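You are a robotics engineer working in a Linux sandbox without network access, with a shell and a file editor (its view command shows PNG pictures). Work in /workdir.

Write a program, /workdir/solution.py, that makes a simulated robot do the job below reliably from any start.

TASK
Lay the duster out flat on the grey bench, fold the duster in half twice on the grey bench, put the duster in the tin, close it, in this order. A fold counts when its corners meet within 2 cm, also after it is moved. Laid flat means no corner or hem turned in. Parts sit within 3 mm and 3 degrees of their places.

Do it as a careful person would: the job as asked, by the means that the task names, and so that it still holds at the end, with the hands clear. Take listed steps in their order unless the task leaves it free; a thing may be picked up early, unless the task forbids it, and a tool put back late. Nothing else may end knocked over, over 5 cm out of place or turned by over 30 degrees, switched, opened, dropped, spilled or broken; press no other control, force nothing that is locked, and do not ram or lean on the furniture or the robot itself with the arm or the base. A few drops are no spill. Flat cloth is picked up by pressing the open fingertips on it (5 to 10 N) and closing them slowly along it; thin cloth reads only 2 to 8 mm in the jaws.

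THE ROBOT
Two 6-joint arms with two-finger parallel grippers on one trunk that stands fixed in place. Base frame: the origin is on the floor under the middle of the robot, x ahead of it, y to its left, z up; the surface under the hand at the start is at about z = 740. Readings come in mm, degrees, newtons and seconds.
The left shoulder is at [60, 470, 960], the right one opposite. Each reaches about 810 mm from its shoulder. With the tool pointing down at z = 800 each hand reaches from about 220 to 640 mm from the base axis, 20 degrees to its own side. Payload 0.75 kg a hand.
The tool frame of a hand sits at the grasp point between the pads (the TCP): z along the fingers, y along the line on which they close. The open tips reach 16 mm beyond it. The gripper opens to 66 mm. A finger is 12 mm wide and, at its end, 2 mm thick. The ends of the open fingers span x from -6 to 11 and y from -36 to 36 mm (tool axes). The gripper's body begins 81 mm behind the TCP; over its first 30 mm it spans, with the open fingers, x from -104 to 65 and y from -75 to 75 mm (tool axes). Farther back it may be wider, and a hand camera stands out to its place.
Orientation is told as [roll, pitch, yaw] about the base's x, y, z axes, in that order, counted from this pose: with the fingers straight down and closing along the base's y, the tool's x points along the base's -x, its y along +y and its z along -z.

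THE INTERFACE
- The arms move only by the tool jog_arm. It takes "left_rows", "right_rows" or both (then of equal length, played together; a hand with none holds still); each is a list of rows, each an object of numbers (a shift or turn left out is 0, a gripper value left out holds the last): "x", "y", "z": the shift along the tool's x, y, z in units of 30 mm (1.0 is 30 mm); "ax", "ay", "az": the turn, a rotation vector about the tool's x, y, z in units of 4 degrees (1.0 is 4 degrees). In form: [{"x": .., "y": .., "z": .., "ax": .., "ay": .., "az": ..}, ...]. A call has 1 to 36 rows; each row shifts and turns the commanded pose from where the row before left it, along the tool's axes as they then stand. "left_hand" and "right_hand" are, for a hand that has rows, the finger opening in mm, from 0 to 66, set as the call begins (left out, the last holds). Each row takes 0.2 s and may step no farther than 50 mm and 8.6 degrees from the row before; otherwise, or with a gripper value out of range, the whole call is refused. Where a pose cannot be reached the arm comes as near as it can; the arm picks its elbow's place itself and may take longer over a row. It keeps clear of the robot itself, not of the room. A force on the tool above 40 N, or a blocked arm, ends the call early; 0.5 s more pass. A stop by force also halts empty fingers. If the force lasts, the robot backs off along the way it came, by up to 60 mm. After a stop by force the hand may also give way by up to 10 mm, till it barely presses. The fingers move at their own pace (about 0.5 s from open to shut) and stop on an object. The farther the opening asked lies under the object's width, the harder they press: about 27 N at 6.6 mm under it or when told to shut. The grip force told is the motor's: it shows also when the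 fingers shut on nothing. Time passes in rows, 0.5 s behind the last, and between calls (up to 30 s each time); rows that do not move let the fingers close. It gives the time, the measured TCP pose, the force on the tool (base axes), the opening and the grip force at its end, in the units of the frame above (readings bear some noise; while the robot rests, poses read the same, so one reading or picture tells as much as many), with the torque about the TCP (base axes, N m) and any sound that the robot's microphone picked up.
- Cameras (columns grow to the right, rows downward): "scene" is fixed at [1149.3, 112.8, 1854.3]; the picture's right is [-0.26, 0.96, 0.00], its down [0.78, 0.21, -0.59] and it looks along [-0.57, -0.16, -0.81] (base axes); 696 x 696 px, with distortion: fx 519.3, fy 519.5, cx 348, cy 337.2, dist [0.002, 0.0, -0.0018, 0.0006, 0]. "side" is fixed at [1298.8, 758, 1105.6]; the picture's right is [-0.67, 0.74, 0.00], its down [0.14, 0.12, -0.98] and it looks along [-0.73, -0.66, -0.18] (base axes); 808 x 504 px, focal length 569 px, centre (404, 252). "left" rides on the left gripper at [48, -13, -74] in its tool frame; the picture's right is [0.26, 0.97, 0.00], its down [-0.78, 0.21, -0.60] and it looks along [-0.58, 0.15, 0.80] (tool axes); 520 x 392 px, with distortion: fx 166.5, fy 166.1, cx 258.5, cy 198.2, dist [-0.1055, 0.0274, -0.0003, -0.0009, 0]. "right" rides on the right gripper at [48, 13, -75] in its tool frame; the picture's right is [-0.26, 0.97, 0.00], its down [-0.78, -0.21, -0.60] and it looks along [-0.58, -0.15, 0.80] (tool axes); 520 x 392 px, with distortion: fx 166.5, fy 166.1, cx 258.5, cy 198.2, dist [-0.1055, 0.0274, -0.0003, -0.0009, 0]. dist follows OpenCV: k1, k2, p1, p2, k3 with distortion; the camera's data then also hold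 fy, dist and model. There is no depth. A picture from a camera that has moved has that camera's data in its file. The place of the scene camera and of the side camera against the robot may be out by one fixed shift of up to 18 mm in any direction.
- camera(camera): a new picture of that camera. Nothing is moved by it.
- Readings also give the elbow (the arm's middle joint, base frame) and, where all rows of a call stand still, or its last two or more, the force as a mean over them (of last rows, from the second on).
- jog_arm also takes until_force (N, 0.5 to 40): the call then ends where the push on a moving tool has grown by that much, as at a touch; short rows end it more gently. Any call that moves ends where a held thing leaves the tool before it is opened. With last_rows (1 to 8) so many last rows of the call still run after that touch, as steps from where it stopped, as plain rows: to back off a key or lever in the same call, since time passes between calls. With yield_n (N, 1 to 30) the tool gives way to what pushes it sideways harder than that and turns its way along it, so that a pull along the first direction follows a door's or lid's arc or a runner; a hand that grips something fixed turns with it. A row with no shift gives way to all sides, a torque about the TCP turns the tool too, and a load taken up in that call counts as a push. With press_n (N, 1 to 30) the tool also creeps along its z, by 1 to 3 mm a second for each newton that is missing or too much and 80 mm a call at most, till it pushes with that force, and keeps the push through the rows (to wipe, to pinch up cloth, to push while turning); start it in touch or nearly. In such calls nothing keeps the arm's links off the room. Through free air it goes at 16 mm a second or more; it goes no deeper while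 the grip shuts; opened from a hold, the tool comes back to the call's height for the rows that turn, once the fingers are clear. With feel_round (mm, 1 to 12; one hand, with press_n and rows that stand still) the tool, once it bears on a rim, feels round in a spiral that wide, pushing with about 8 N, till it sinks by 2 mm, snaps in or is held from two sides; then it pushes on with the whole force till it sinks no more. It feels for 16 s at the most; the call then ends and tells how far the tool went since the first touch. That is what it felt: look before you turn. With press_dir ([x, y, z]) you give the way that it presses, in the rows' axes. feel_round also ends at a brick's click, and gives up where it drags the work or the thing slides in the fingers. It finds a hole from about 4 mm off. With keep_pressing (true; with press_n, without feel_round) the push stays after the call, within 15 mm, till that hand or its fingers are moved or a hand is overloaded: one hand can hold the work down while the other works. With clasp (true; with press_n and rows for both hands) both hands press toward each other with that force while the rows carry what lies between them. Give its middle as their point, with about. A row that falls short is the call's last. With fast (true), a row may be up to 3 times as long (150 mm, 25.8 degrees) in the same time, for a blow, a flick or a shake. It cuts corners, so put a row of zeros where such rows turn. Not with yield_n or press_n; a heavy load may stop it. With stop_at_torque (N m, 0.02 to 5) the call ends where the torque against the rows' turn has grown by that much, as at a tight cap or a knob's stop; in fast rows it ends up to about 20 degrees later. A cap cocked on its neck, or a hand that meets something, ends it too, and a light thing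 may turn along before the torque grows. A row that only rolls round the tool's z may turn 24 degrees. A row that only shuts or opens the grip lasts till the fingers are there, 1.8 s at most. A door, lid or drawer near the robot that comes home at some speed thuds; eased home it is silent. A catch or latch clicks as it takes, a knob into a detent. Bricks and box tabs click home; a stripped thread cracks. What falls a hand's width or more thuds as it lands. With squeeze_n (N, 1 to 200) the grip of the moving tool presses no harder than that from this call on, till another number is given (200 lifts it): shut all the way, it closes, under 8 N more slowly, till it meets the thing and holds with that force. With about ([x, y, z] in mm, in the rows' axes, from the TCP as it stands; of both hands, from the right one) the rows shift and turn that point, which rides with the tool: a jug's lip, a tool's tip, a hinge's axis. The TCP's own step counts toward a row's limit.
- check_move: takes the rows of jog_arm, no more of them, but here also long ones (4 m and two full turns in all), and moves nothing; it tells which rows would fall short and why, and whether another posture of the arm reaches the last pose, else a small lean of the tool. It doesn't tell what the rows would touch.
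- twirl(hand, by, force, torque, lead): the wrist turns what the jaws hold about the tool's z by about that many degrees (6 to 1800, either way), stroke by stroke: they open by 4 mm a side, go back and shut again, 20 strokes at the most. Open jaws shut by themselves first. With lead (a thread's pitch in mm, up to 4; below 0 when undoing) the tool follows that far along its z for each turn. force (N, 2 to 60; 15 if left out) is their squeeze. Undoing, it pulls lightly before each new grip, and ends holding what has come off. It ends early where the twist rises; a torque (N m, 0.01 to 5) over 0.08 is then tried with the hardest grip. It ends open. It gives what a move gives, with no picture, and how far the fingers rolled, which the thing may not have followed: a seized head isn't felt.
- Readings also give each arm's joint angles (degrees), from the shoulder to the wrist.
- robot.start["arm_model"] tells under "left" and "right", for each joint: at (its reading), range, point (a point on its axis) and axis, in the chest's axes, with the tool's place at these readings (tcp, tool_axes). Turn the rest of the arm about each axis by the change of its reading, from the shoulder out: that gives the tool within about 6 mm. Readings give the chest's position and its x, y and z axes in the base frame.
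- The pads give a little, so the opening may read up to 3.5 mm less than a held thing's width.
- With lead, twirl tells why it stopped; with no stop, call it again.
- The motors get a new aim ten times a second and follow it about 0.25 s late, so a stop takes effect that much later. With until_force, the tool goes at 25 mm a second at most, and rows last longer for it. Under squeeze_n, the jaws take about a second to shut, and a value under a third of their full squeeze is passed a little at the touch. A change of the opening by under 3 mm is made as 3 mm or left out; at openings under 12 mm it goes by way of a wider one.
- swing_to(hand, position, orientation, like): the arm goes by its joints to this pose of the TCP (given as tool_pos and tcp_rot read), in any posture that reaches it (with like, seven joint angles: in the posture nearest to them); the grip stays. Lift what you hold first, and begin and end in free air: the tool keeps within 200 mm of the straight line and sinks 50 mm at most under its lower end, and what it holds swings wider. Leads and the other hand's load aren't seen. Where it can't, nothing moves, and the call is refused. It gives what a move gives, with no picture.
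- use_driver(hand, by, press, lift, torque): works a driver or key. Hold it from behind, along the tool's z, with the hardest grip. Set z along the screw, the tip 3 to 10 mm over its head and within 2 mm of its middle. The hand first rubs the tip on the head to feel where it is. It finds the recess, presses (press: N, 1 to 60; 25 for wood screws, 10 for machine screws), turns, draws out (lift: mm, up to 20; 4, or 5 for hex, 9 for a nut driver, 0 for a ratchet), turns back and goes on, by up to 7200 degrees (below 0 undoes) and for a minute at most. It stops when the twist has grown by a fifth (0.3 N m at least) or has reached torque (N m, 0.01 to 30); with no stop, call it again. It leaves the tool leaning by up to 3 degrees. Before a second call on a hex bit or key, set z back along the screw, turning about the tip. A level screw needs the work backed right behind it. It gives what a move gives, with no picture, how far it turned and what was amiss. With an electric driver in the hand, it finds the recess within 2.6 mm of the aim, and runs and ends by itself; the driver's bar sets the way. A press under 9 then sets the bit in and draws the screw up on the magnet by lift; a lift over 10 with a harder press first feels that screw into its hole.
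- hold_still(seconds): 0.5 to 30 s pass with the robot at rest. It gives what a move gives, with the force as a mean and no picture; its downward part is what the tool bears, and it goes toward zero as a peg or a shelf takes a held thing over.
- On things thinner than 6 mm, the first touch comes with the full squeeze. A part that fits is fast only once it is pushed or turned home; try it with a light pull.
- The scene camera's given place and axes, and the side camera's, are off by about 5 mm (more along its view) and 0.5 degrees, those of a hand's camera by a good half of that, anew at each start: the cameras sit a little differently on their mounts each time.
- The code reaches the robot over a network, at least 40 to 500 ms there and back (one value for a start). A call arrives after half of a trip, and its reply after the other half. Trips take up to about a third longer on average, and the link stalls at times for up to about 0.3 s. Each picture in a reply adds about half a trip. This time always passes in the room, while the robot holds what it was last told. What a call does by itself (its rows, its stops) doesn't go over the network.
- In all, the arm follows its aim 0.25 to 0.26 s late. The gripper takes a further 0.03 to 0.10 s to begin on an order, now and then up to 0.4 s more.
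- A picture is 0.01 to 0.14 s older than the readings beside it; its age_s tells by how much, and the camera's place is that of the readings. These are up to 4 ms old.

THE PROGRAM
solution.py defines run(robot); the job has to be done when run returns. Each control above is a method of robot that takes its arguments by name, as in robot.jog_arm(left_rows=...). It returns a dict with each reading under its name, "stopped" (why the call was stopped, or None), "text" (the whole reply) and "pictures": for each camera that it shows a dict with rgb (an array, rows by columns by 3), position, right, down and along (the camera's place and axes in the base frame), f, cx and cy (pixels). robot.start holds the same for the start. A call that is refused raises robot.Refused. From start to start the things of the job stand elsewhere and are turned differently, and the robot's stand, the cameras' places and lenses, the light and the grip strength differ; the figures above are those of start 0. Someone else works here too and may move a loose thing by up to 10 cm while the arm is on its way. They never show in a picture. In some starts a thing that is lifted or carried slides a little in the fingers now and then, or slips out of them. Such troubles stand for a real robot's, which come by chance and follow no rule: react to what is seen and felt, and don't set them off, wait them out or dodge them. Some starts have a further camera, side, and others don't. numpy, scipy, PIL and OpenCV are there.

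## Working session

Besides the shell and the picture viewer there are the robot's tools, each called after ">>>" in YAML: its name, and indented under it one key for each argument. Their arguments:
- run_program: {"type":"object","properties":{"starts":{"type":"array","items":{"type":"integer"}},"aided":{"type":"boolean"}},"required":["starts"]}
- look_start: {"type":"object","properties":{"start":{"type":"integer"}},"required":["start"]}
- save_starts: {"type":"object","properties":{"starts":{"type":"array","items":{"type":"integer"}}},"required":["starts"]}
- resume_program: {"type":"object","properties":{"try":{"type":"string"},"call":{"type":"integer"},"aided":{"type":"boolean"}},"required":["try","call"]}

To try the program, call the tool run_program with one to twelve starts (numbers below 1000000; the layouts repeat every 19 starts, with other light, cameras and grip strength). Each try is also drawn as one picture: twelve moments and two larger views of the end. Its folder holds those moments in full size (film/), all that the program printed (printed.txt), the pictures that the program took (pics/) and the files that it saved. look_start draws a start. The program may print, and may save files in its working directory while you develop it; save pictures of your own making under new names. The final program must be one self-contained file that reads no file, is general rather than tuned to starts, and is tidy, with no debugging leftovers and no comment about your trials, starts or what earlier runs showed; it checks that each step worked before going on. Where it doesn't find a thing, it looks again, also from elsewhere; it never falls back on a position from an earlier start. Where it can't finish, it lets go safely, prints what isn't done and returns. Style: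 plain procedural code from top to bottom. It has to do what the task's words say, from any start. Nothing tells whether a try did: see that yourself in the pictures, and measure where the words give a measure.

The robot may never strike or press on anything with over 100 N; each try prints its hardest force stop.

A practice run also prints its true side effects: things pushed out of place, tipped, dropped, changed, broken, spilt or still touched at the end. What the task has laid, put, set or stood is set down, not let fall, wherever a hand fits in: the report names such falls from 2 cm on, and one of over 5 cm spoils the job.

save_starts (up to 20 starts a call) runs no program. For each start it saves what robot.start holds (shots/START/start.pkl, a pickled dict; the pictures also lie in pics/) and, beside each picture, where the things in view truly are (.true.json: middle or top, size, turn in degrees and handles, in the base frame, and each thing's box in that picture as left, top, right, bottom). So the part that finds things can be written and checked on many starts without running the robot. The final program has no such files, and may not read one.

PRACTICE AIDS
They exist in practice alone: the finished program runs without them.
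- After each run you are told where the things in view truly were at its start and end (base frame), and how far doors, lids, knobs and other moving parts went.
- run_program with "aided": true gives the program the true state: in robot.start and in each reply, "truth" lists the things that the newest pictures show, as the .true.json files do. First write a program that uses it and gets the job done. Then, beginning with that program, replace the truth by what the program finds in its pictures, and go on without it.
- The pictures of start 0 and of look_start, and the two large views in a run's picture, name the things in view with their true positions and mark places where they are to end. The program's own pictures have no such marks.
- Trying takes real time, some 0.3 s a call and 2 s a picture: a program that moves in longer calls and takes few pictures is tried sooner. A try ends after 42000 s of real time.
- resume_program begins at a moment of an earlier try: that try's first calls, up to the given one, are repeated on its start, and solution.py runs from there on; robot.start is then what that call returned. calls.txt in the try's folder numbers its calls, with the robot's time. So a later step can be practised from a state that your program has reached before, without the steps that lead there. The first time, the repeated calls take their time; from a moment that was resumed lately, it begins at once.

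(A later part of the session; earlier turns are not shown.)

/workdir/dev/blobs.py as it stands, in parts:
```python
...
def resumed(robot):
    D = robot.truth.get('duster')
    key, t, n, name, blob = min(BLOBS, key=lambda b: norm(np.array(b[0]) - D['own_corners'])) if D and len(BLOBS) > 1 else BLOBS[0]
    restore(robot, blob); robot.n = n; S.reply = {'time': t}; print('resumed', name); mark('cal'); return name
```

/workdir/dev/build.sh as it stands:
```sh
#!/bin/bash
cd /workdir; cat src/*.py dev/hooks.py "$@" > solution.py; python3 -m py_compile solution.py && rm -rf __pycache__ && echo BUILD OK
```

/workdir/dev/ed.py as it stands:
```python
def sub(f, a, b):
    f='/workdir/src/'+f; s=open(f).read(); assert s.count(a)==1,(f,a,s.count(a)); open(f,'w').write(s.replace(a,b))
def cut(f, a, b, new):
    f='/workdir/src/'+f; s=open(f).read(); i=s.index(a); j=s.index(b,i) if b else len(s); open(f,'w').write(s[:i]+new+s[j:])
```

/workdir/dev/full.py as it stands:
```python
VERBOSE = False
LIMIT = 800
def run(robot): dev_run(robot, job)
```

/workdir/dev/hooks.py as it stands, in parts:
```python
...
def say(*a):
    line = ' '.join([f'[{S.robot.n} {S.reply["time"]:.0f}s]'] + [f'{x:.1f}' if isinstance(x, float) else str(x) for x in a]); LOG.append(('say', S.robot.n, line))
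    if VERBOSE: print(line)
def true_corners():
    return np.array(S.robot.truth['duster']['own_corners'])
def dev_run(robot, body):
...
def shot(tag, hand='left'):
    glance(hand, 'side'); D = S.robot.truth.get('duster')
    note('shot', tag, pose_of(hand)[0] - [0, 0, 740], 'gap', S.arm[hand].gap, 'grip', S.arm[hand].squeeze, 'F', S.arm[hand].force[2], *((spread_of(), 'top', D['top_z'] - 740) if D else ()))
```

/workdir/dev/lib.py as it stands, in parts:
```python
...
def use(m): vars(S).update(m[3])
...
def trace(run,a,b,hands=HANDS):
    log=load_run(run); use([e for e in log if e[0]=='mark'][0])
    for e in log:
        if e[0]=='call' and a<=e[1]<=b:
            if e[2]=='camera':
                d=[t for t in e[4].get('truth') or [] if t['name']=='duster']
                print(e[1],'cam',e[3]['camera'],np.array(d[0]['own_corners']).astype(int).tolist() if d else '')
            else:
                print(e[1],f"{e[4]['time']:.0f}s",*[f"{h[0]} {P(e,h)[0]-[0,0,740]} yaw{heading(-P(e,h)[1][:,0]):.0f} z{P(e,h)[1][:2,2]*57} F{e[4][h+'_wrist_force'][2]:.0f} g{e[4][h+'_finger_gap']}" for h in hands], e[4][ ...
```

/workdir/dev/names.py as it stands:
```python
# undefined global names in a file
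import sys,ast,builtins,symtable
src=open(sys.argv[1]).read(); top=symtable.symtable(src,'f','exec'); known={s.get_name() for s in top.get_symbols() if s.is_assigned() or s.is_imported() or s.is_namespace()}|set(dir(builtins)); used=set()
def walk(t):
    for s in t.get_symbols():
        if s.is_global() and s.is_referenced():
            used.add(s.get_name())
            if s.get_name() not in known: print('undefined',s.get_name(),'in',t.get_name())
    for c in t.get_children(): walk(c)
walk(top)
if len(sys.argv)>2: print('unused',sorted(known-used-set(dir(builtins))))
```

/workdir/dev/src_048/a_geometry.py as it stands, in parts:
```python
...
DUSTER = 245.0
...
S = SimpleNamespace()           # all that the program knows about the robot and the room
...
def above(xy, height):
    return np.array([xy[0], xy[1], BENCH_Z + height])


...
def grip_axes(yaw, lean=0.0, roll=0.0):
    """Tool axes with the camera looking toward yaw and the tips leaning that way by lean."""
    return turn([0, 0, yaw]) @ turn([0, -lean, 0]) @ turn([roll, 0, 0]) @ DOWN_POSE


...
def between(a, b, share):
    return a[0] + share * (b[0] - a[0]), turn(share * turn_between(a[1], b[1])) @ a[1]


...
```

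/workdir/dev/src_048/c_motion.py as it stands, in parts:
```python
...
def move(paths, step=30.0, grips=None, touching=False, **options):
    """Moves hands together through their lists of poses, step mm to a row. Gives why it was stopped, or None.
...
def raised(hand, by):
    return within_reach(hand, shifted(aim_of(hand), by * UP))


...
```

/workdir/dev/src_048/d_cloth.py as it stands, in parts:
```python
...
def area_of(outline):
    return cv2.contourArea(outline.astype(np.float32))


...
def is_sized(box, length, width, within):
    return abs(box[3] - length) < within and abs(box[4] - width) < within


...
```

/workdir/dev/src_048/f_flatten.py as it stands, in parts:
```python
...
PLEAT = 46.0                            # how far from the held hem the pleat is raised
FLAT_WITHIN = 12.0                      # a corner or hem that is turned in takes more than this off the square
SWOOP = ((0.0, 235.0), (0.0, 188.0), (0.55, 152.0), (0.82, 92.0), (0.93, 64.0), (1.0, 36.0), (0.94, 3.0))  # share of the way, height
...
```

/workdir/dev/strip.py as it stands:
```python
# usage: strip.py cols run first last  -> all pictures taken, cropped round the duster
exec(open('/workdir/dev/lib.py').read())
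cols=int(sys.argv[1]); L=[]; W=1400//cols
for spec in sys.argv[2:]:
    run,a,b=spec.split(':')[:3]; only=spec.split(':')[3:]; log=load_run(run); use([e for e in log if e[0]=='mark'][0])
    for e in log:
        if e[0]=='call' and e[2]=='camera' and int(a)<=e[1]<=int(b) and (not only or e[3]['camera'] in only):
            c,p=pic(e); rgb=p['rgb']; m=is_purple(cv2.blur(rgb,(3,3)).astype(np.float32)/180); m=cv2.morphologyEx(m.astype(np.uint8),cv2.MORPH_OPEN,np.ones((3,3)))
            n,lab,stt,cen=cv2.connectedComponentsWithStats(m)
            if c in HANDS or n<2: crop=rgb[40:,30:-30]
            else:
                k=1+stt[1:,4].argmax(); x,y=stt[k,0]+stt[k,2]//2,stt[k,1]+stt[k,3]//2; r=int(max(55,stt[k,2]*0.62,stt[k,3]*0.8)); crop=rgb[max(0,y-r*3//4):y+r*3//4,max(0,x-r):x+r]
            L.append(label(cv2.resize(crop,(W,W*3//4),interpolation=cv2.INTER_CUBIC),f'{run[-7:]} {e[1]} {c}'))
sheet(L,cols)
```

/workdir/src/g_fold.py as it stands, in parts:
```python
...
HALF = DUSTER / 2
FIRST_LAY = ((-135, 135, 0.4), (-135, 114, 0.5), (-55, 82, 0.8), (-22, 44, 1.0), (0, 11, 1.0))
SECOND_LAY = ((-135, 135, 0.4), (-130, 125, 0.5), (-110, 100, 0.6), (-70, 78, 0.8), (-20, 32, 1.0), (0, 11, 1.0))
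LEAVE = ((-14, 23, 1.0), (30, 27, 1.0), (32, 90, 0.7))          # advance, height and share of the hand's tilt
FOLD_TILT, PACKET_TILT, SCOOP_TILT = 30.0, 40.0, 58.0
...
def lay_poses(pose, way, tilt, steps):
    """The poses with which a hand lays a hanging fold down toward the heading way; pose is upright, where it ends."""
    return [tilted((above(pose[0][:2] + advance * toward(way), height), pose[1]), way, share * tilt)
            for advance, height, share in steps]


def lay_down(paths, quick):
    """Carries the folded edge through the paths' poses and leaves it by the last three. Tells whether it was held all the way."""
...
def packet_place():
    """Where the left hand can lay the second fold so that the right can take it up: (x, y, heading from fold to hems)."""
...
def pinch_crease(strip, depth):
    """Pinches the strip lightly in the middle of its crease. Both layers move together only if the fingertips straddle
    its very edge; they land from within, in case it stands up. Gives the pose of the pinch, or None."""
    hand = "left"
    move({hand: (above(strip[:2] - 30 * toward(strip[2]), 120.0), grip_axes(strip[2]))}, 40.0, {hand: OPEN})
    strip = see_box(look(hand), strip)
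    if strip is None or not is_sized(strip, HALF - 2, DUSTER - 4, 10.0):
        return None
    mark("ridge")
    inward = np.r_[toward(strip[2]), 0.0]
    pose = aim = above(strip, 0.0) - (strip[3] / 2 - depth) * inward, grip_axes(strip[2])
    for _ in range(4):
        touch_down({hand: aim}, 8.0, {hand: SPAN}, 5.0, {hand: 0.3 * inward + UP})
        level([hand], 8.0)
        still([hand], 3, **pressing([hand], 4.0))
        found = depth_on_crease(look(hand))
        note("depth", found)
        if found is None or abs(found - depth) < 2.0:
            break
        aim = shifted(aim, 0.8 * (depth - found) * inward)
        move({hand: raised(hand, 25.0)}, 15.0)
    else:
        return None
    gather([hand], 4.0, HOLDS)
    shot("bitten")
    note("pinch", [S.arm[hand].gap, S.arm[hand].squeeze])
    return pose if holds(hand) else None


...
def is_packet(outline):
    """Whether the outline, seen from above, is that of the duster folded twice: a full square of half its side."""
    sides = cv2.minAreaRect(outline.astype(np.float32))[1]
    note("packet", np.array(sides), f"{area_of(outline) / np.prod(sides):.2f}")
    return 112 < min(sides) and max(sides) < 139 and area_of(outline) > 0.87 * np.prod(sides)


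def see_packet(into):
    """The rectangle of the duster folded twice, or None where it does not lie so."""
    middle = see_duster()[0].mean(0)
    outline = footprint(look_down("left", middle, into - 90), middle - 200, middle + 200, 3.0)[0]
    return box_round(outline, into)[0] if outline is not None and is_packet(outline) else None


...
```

View /workdir/pics/m.png

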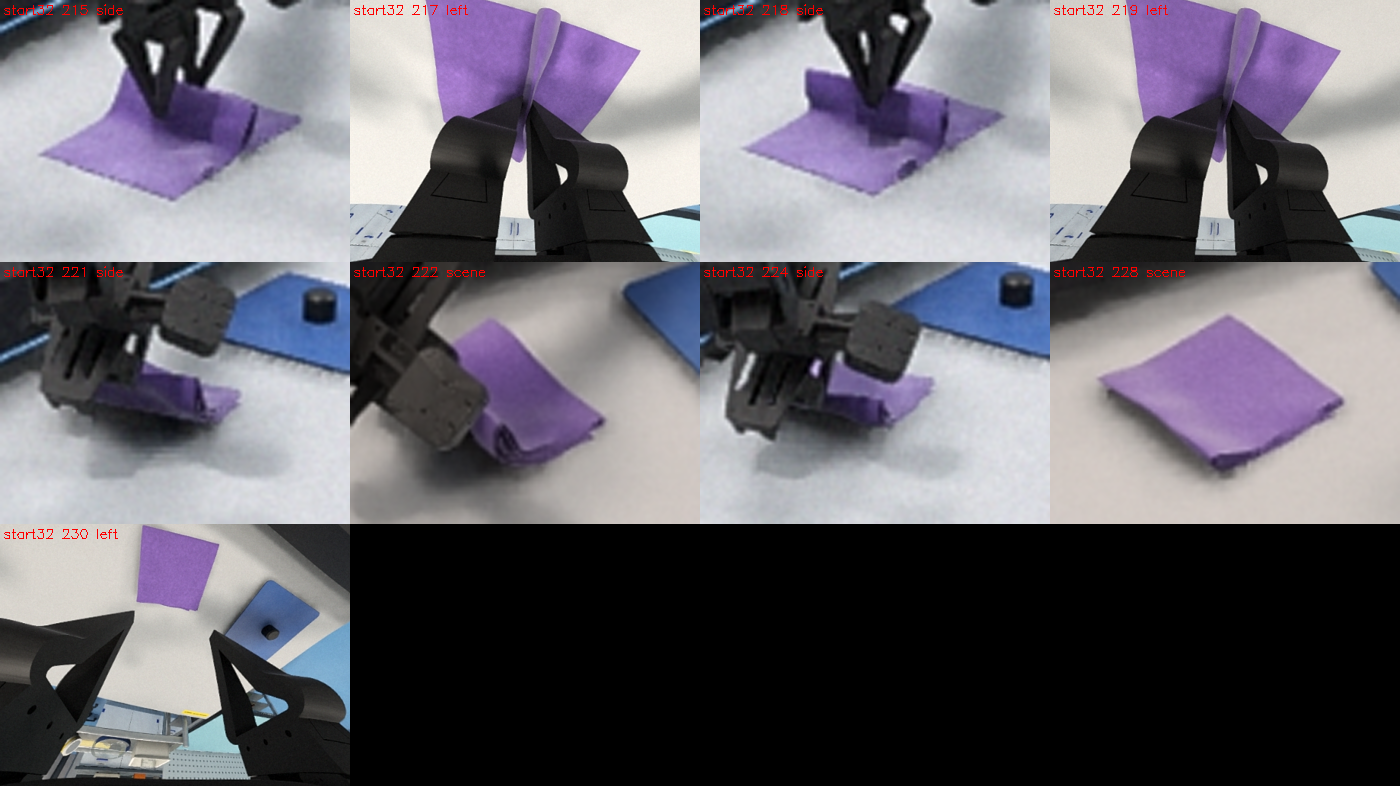

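```bash
cd /workdir; python3 - <<'E'
exec(open('/workdir/dev/ed.py').read())
sub('g_fold.py','SECOND_LAY = ((-135, 135, 0.4), (-130, 125, 0.5), (-110, 100, 0.6), (-70, 78, 0.8), (-20, 32, 1.0), (0, 11, 1.0))',
 'SECOND_LAY = ((-170, 135, 0.4), (-170, 112, 0.5), (-80, 86, 0.7), (-50, 66, 0.85), (-20, 32, 1.0), (0, 11, 1.0))')
sub('g_fold.py','is_sized(strip, HALF - 2, DUSTER - 4, 10.0)','is_sized(strip, HALF - 5, DUSTER - 8, 14.0)')
sub('g_fold.py','112 < min(sides) and max(sides) < 139 and area_of(outline) > 0.87','116 < min(sides) and max(sides) < 134 and area_of(outline) > 0.91')
E
python3 - <<'E'
exec(open('/workdir/dev/lib.py').read())
for d in sorted(glob.glob('/workdir/runs/048*')+glob.glob('/workdir/runs/039*')):
    log=pickle.load(open(d+'/log.pkl','rb')); m=[e for e in log if e[0]=='mark' and e[2]=='see'][-1]; use(m)
    try: print(d[-7:], packet_place(), S.things['lid'], S.things['tin'])
    except Exception as e: print(d, e)
E
python3 dev/resume.py 048_start40:183 > dev/blobs.py
cat > dev/x1.py <<'E'
VERBOSE = True
LIMIT = 1e9
def body(robot):
    resumed(robot)
    hand, end = "left", packet_place()
    path = lay_poses((above(end, 0.0), grip_axes(end[2] - 90)), end[2] + 180, PACKET_TILT, SECOND_LAY + LEAVE)
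    move({hand: [raised(hand, 120.0)] + path[:2]}, 16.0); shot('hanging'); say(true_corners() - [0, 0, 740])
    for share in (0.33, 0.66, 1.0):
        move({hand: between(path[1], path[2], share)}, 16.0); shot('graze'); say(true_corners() - [0, 0, 740])
    lay_down({hand: path[3:]}, 0); see_packet(end[2]); say(true_corners() - [0, 0, 740])
def run(robot): dev_run(robot, body)
E
dev/build.sh dev/blobs.py dev/x1.py
```

```text
start19 [300. 135. 100.] [441.8 420.7  -0. ] [ 487.  -421.4  -39.3]
start20 [300. 135. 100.] [441.1 422.3   0.2] [ 361.5 -218.3    7.4]
start21 [300. 135. 100.] [431.  424.    0.1] [ 399.4 -306.6   34.4]
start22 [300. 135. 100.] [436.9 425.    0.4] [ 421.1 -224.1    3.1]
start23 [300. 135. 100.] [447.1 420.9   0.4] [ 461.2 -350.6   27.9]
start24 [304.7 135.  100. ] [453.2 423.5   1. ] [ 499.4 -313.5   18.8]
start25 [300. 135. 100.] [446.3 420.1  -0.4] [ 459.9 -397.6  -27.2]
start26 [300. 135. 100.] [298.2 419.3  -2.8] [ 400.6 -281.2    6.9]
start27 [300. 135. 100.] [408.2 421.9  -0.3] [ 358.7 -279.3   14.6]
start28 [300. 135. 100.] [421.4 422.    0.1] [ 371.  -368.3    0. ]
start29 [300. 135. 100.] [450.  425.1   0.2] [ 397.5 -327.2  -10.9]
start30 [300. 135. 100.] [451.3 422.5   0.1] [ 410.1 -238.6   -1. ]
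start31 [300. 135. 100.] [449.7 396.9   0.5] [ 409.  -464.3  -22. ]
start32 [300. 135. 100.] [302.7 422.9   0.8] [ 275.2 -318.     3. ]
start33 [300. 135. 100.] [448.1 422.6   0.1] [ 476.2 -404.    15.7]
start34 [300. 135. 100.] [340.5 423.   -0.2] [ 430.6 -279.5    5.9]
start35 [300. 135. 100.] [300.1 418.7   0.5] [ 399.4 -376.    43.1]
start36 [307.9 135.  100. ] [451.7 420.6   0.5] [ 429.5 -283.1  -24.1]
start37 [300. 135. 100.] [384.3 408.   -0.4] [ 521.6 -386.6  -23.5]
start38 [300. 135. 100.] [402.9 418.9  -0.1] [ 497.  -431.4  -38.6]
start39 [300. 135. 100.] [446.3 422.2   0.1] [ 363.2 -214.3    7.9]
start40 [300. 135. 100.] [426.9 421.3   0.5] [ 403.1 -312.9   34.7]
start41 [300. 135. 100.] [431.2 422.4   0.2] [ 418.6 -224.     3.3]
start42 [300. 135. 100.] [452.5 420.4  -0.6] [ 466.9 -357.4   28.3]
BUILD OK
```

>>> resume_program:
  try: "048_start40"
  call: 183
  aided: true

```text
start 40: the program ran to its end; ended at 271 s after 23 calls; force stops 0; side effects: none; picture: runs/050_start40/film.png
truly, at the start (base frame, mm): duster middle [359.0, -28.0, 753.0], its own corners [[325.0, 112.0, 746.0], [345.0, 1.0, 741.0], [438.0, -127.0, 741.0], [462.0, -15.0, 742.0]], 43% lying open; grey bench top [480.0, 10.0, 740.0], turned -90.0 degrees; box top [409.0, -307.0, 744.0], turned 125.0 degrees; tin middle [409.0, -307.0, 762.0], turned 125.0 degrees; blue lid middle [428.0, 247.0, 757.0], turned -46.0 degrees
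truly, at the end (base frame, mm): duster middle [299.0, 181.0, 743.0], its own corners [[343.0, 241.0, 744.0], [341.0, 251.0, 743.0], [340.0, 251.0, 742.0], [341.0, 247.0, 741.0]], 28% lying open; grey bench top [480.0, 10.0, 740.0], turned -90.0 degrees; box top [409.0, -307.0, 744.0], turned 125.0 degrees; tin middle [409.0, -307.0, 762.0], turned 125.0 degrees; blue lid middle [425.0, 432.0, 757.0], turned 1.0 degrees
resumed 048_start40:183
[186 251s] shot hanging [272.3 300.6 114.5] gap 4.6 grip 9.3 F -0.4 [ 2 15 15 16 17 28] top 135.0
[186 251s] [[327. 322.  20.]
 [328. 315.   7.]
 [329. 313.   8.]
 [324. 298.   6.]]
[189 252s] shot graze [275.4 273.7 102.8] gap 4.6 grip 9.3 F 0.6 [ 6  8  9 10 13 13] top 124.0
[189 252s] [[330. 300.  10.]
 [329. 304.   1.]
 [331. 298.   1.]
 [328. 291.   1.]]
[192 254s] shot graze [280.2 243.9  94.8] gap 4.6 grip 9.3 F 1.0 [ 2  8  9 10 13 15] top 116.0
[192 254s] [[333. 292.   7.]
 [331. 299.   1.]
 [331. 297.   1.]
 [333. 284.   1.]]
[195 256s] shot graze [285.9 214.1  85.3] gap 4.6 grip 9.4 F -0.3 [ 5  7 10 10 12 19] top 107.0
[195 256s] [[339. 271.   4.]
 [336. 280.   1.]
 [336. 273.   1.]
 [339. 261.   1.]]
[204 267s] SEE [121 118] stray 7 area 0.25 | open 0.28 [ 1  4  4  7 10 11] top 15
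[206 271s] packet [124.4 124.2] 0.97
[206 271s] [[343. 241.   4.]
 [341. 251.   3.]
 [340. 251.   2.]
 [341. 247.   1.]]
wall 226
```

```bash
cd /workdir; python3 dev/strip.py 4 050_start40:183:215:side:scene
```

```text
(no output)
```

View /workdir/pics/m.png

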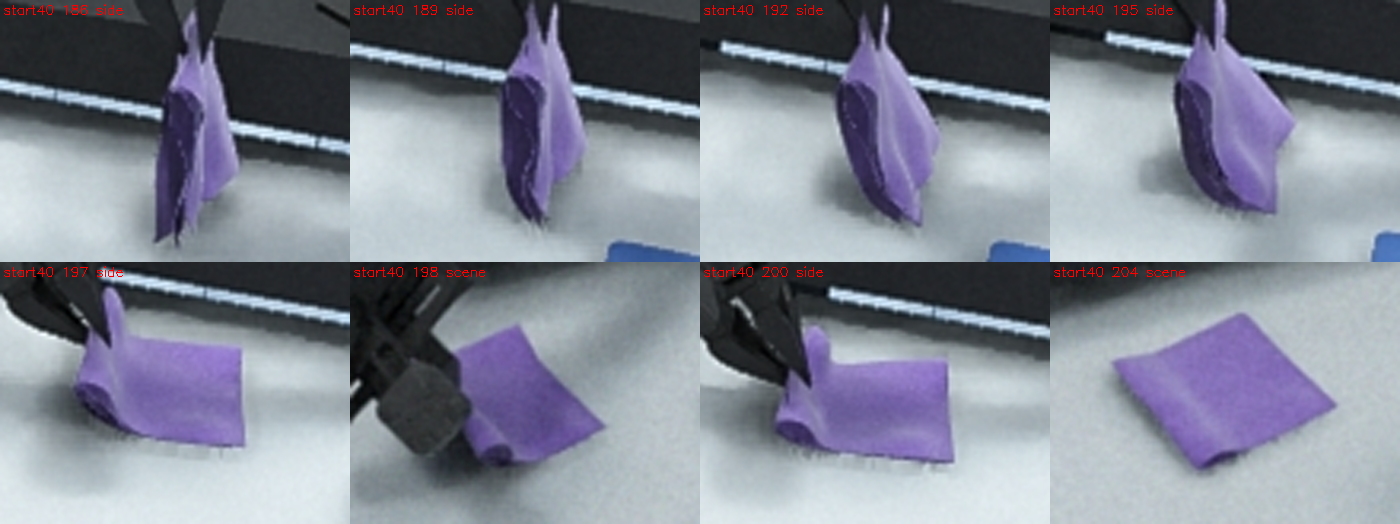

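```bash
cd /workdir; python3 - <<'E'
exec(open('/workdir/dev/ed.py').read())
sub('g_fold.py','((-170, 135, 0.4), (-170, 112, 0.5), (-80, 86, 0.7), (-50, 66, 0.85)','((-175, 135, 0.4), (-175, 118, 0.5), (-78, 88, 0.7), (-48, 66, 0.85)')
E
cat > dev/t50.py <<'E'
import pickle,glob,re,sys
import numpy as np
tot=[0,0]; 
for r in sys.argv[1:]:
  for d in sorted(glob.glob(f'/workdir/runs/{r}*'),key=lambda d:int(d.split('start')[-1])):
    try: log=pickle.load(open(d+'/log.pkl','rb'))
    except Exception: continue
    s=''; flat=True; T=None
    for e in log:
        if e[0]=='mark':
            T=e[4].get('duster') if e[4] else None
            if e[2]=='flat': s+=' FLAT'; flat=False
        if e[0]!='say': continue
        if ' pair ' in e[2]:
            if not flat: s+='\n      '
            flat=True; s+=' |'+('n' if 'pair 0.0' in e[2] else 'f')
        m=re.search(r'(\d+)s\] SEE \[\s*(\d+)\s+(\d+)\] stray (\d+) area ([\d.]+)',e[2])
        if m and flat:
            a=float(m[5]); s+=f' {int(a*100)}'+(f'/{m[4]}' if a>0.9 else '')
    print(d[-11:],s)
E
python3 dev/t50.py 039 048
```

```text
039_start19  41 |f 44 |n 80 80 98/18 95/11 98/25 |f 80 83 96/16 98/20 99/9 FLAT
       |n 57 |f 82 |n 61 |f
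039_start20  48 |f 49 |n 42 |f 40 |n 59 |f 80 94/16 100/8 FLAT
039_start21  47 |f 70 83 89 89 91/15 90 93/19 93/18 |n 88 97/14 102/5 FLAT
039_start22  43 |f 28 |n 53 |f 88 95/36 93/14 98/6 FLAT
       |f 50 |f 50 |f 42 |n
039_start23  41 |f 36 |n 57 |f 76 88 87 93/50 90 94/51 |f 78 75 87 77 88 81 92/8 93/12 |f 88 91/14 101/3 FLAT
039_start24  38 |f 35 |n 27 |f 28 33 |n 32 |f 32 |f 37 |n 34 |n 34 |n 54 |f 71 74 99/4 FLAT
039_start25  39 |f 80 100/5 FLAT
039_start26  43 |f 66 76 94/19 93/16 95/17 |f 84 86 89 88 91/15 |f 91/17 91/15 93/15 |f 92/26 98/8 FLAT
       |f
039_start27  53 |f 73 70 83 79 86 81 84 |n 87 96/20 101/9 FLAT
       |n 38 |n 46 |f 49 |n
039_start28  35 |f 91/23 97/32 96/31 97/34 |f 90 97/20 98/18 98/17 |f 87 96/15 101/3 FLAT
       |f
039_start29  39 |f 39 |f 39 |f 39 46 |n 37 |f 30 |n 70 95/8 95/8 99/5 FLAT
       |f 54 |n
039_start30  38 |f 82 94/29 93/8 95/15 |n 74 99/6 100/4 FLAT
048_start31  50 |f 81 98/6 FLAT
048_start32  43 |f 78 91/25 92/12 100/4 FLAT FLAT
       |f 47 |f 27 |f 44 |n
048_start33  31 |f 35 |f 47 |n 47 |n 46 |f 83 82 98/9 FLAT
048_start34  44 |f 37 |n 36 |n 36 |f 36 |n 36 46 |n 68 |f 75 77 85 83 89 98/8 FLAT
048_start35  48 |f 55 |f 51 |n 86 99/11 102/7 FLAT
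048_start36  40 |f 79 90 96/17 97/15 97/16 |n 86 96/23 99/22 99/22 99/22 |f 93/23 96/17 101/16 100/16 101/16 |n 100/17 99/16 101/16 |n 76 97/28 101/15 101/15 101/16 |f 78 |n 92/24 93/25 101/8 FLAT
048_start37  43 |f 57 73 70 72 |n 87 95/32 95/35 96/29 |f 97/12 98/11 101/7 FLAT
       |f 47 |f 37 |n 55 |f 37 |n 59 |f 88
048_start38  35 |f 62 73 88 100/4 FLAT
       |n 56 |f 83 92/14 101/9 FLAT
048_start39  43 |f 36 |n 36 |n 81 76 77 |f 69 77 80 87 81 83 |n 94/11 93/10 98/17 94/11 99/12 FLAT
       |f
048_start40  47 |f 78 91/16 102/6 FLAT
048_start41  53 |f 70 |n 85 93/30 100/19 99/16 101/21 |f 64 80 88 89 89 |n 76 93/31 100/17 100/18 100/15 |n 75 91/23 99/7 FLAT
048_start42  37 |f 52 |n 63 67 66 68 |f 66 53 60 |n 56 72 73 88 87 98/15 98/15 100/11 FLAT
```

```bash
cd /workdir; python3 - <<'E'
exec(open('/workdir/dev/lib.py').read())
specs=[]
for d in sorted(glob.glob('/workdir/runs/048*')+glob.glob('/workdir/runs/039*')):
    log=pickle.load(open(d+'/log.pkl','rb')); last=None
    for e in log:
        if e[0]=='say' and 'SEE' in e[2]: last=e[2]
        if e[0]=='mark' and e[2]=='flat':
            print(d[-11:], last[last.find('SEE'):], np.array(e[4]['duster']['own_corners'])[:,2]-740)
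            if '048' in d: specs.append(f'{d[-11:]}:{e[1]}:{e[1]}')
print(e[4]['duster'])
open('/tmp/specs','w').write(' '.join(specs))
E
python3 dev/sees.py 5 $(cat /tmp/specs)
```

```text
039_start19 SEE [235 241] stray 9 area 0.99 | open 0.99 [242 243 243 244 339 348] top 17 [ 1.  2.  1. 17.]
039_start20 SEE [238 240] stray 8 area 1.00 | open 0.99 [236 242 245 246 342 343] top 11 [ 1. 11.  1.  1.]
039_start21 SEE [244 243] stray 5 area 1.02 | open 1.0 [242 244 246 248 347 347] top 6 [1. 1. 6. 1.]
039_start22 SEE [236 238] stray 6 area 0.98 | open 1.0 [241 242 243 245 340 346] top 6 [1. 1. 1. 1.]
039_start23 SEE [240 242] stray 3 area 1.01 | open 1.0 [246 247 247 247 349 349] top 5 [1. 1. 1. 1.]
039_start24 SEE [238 241] stray 4 area 0.99 | open 1.0 [243 244 245 246 345 346] top 8 [1. 1. 1. 1.]
039_start25 SEE [236 243] stray 5 area 1.00 | open 1.0 [242 242 246 247 345 345] top 9 [1. 1. 4. 1.]
039_start26 SEE [241 236] stray 8 area 0.98 | open 1.0 [236 239 246 247 339 346] top 14 [1. 1. 1. 1.]
039_start27 SEE [239 243] stray 9 area 1.01 | open 1.0 [244 244 246 247 344 350] top 6 [1. 1. 1. 1.]
039_start28 SEE [240 243] stray 3 area 1.01 | open 1.0 [243 246 247 249 346 350] top 8 [1. 1. 1. 1.]
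039_start29 SEE [239 239] stray 5 area 0.99 | open 1.0 [242 242 244 245 344 344] top 7 [3. 1. 1. 1.]
039_start30 SEE [240 241] stray 4 area 1.00 | open 1.0 [244 244 244 246 344 347] top 5 [1. 1. 1. 3.]
048_start31 SEE [236 238] stray 6 area 0.98 | open 0.98 [239 240 241 242 331 349] top 10 [1. 1. 1. 1.]
048_start32 SEE [238 243] stray 4 area 1.00 | open 0.99 [239 246 247 247 346 347] top 7 [1. 1. 1. 5.]
048_start32 SEE [240 242] stray 4 area 1.01 | open 1.0 [241 243 247 247 344 348] top 5 [1. 1. 1. 4.]
048_start33 SEE [236 241] stray 9 area 0.98 | open 0.99 [232 241 243 246 339 341] top 13 [1. 1. 1. 1.]
048_start34 SEE [238 236] stray 8 area 0.98 | open 0.97 [237 239 243 243 334 346] top 13 [1. 1. 2. 2.]
048_start35 SEE [244 243] stray 7 area 1.02 | open 1.0 [243 246 246 246 346 348] top 8 [1. 1. 1. 1.]
048_start36 SEE [239 243] stray 8 area 1.01 | open 1.0 [243 244 245 245 344 347] top 6 [1. 1. 1. 1.]
048_start37 SEE [242 241] stray 7 area 1.01 | open 1.0 [238 245 246 246 342 347] top 8 [1. 3. 2. 1.]
048_start38 SEE [238 243] stray 4 area 1.00 | open 1.0 [245 246 246 247 347 349] top 7 [1. 1. 1. 1.]
048_start38 SEE [240 244] stray 9 area 1.01 | open 1.0 [242 243 245 246 338 352] top 12 [ 1.  4. 12.  1.]
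048_start39 SEE [238 240] stray 12 area 0.99 | open 0.98 [208 242 244 247 323 342] top 19 [3. 2. 1. 1.]
048_start40 SEE [242 241] stray 6 area 1.02 | open 1.0 [243 244 245 246 346 346] top 3 [1. 1. 1. 1.]
048_start41 SEE [237 243] stray 7 area 0.99 | open 1.0 [237 242 246 247 341 347] top 7 [1. 1. 1. 5.]
048_start42 SEE [242 239] stray 11 area 1.00 | open 1.0 [241 243 247 248 343 349] top 8 [8. 2. 1. 8.]
{'name': 'duster', 'centre': [470.0, -365.0, 747.0], 'corners': [[387.0, -337.0, 747.0], [436.0, -451.0, 752.0], [547.0, -404.0, 756.0], [499.0, -287.0, 746.0]], 'top_z': 758.0, 'own_corners': [[499.0, -287.0, 746.0], [494.0, -289.0, 745.0], [503.0, -294.0, 745.0], [497.0, -293.0, 758.0]], 'lies_open': 0.28}
```

View /workdir/pics/m.png

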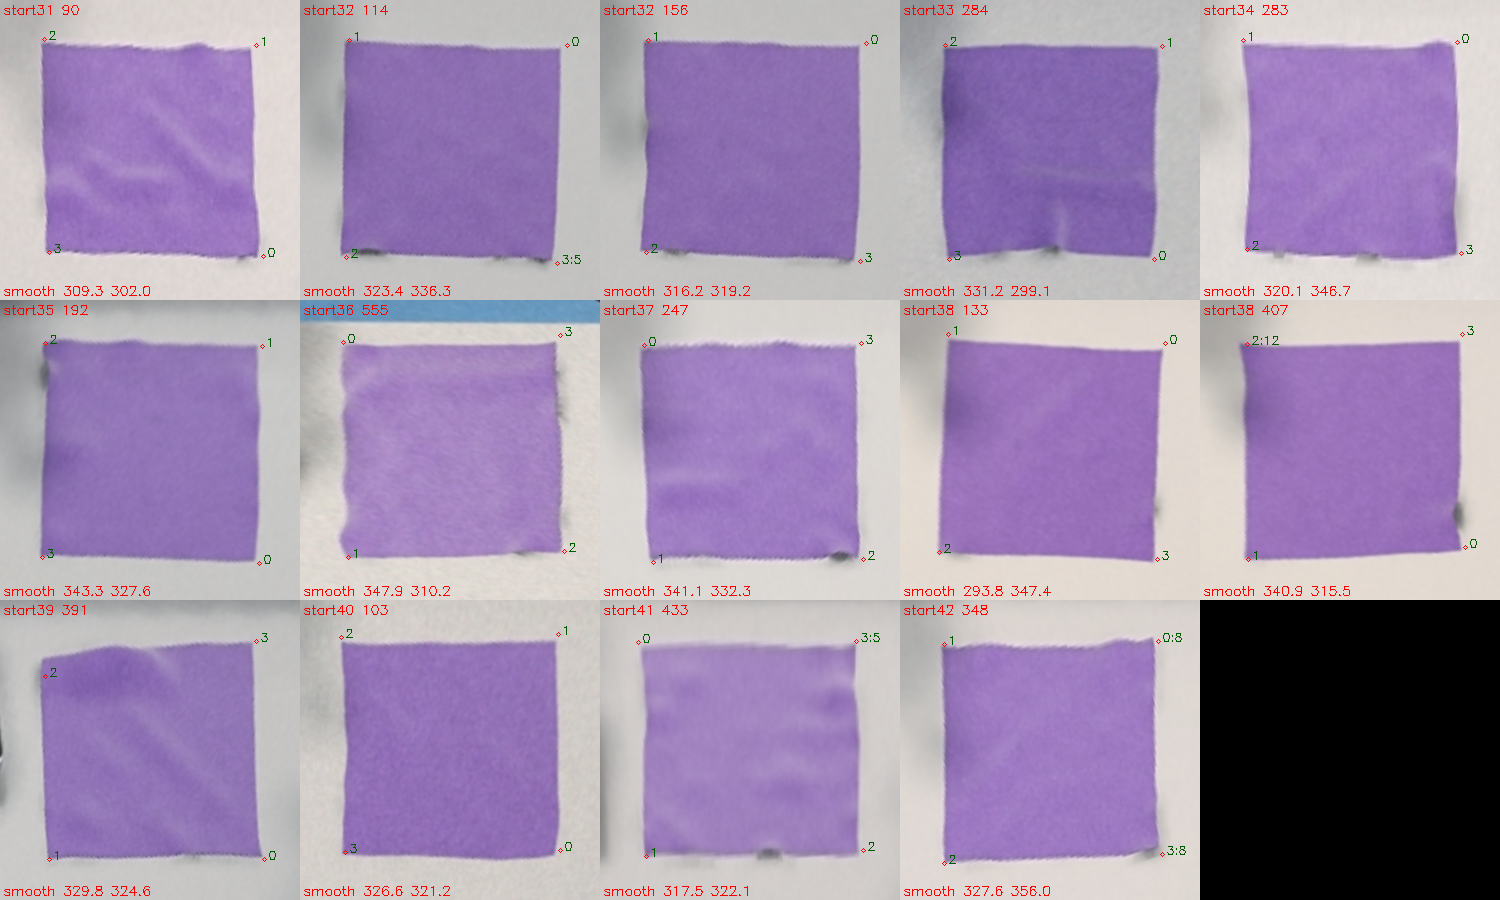

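```bash
cd /workdir; python3 - <<'E'
import pickle,glob,re
import numpy as np
rows=[]
for d in sorted(glob.glob('/workdir/runs/0[2-5]*')):
    try: log=pickle.load(open(d+'/log.pkl','rb'))
    except Exception: continue
    for e in log:
        if e[0]=='say':
            m=re.search(r'SEE \[\s*(\d+)\s+(\d+)\] stray (\d+) area ([\d.]+) \| open ([\d.]+) \[([\d\s]+)\] top (\d+)',e[2])
            if m and min(int(m[1]),int(m[2]))>=231 and int(m[3])<=14:
                sp=list(map(int,m[6].split())); rows.append((int(m[3]),int(m[1]),int(m[2]),float(m[4]),float(m[5]),sp,int(m[7]),d[-11:],e[1]))
rows.sort()
print(len(rows), np.bincount([r[0] for r in rows]))
for r in rows:
    if r[5][0]<232 or r[5][4]<330 or r[4]<0.97: print(r)
E
```

```text
103 [ 0  0  0  6 10 13 15  8 14  9  3  9  7  4  5]
(6, 236, 233, 0.95, 0.97, [230, 239, 241, 244, 336, 339], 12, '037_start15', 296)
(7, 232, 234, 0.95, 0.96, [241, 243, 245, 245, 341, 348], 9, '/037_start6', 96)
(8, 232, 231, 0.93, 0.97, [207, 235, 243, 245, 326, 332], 13, '039_start30', 99)
(8, 234, 233, 0.95, 0.96, [231, 242, 243, 243, 334, 344], 11, '039_start29', 213)
(8, 239, 237, 0.98, 0.98, [233, 238, 239, 246, 326, 349], 20, '/038_start1', 397)
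(11, 231, 233, 0.93, 0.98, [231, 243, 243, 244, 330, 349], 15, '/035_start3', 345)
(11, 232, 234, 0.94, 0.96, [204, 235, 244, 247, 325, 332], 19, '048_start39', 379)
(11, 232, 236, 0.95, 0.94, [200, 237, 247, 248, 324, 334], 21, '039_start19', 150)
(11, 233, 234, 0.94, 0.95, [219, 221, 237, 239, 320, 327], 12, '/035_start0', 169)
(11, 239, 240, 0.99, 0.99, [231, 240, 244, 247, 335, 346], 14, '038_start14', 193)
(12, 231, 238, 0.94, 0.97, [214, 232, 237, 239, 315, 335], 19, '/035_start0', 196)
(12, 236, 237, 0.96, 0.99, [230, 240, 244, 246, 328, 351], 13, '035_start12', 72)
(12, 238, 239, 0.97, 0.98, [231, 232, 243, 244, 329, 343], 10, '048_start37', 223)
(12, 238, 240, 0.99, 0.98, [208, 242, 244, 247, 323, 342], 19, '048_start39', 391)
(13, 236, 241, 0.97, 1.0, [230, 241, 245, 246, 334, 346], 14, '038_start17', 102)
(14, 231, 237, 0.94, 0.98, [224, 243, 244, 244, 332, 343], 19, '/035_start9', 289)
(14, 233, 236, 0.96, 0.99, [216, 221, 244, 244, 319, 334], 6, '/032_start7', 307)
(14, 234, 237, 0.97, 0.99, [217, 223, 244, 245, 319, 337], 6, '/032_start7', 297)
(14, 236, 236, 0.97, 0.99, [211, 218, 237, 241, 291, 347], 15, '035_start16', 393)
(14, 239, 240, 0.97, 0.98, [217, 244, 245, 248, 334, 340], 20, '039_start21', 225)
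```

```bash
cd /workdir; python3 - <<'E'
exec(open('/workdir/dev/ed.py').read())
sub('f_flatten.py','FLAT_WITHIN = 12.0','FLAT_WITHIN = 10.0')
E
sed -i 's/LIMIT = 800/LIMIT = 1000/' dev/full.py; dev/build.sh dev/full.py; python3 dev/names.py solution.py | tail -3
```

```text
BUILD OK
```

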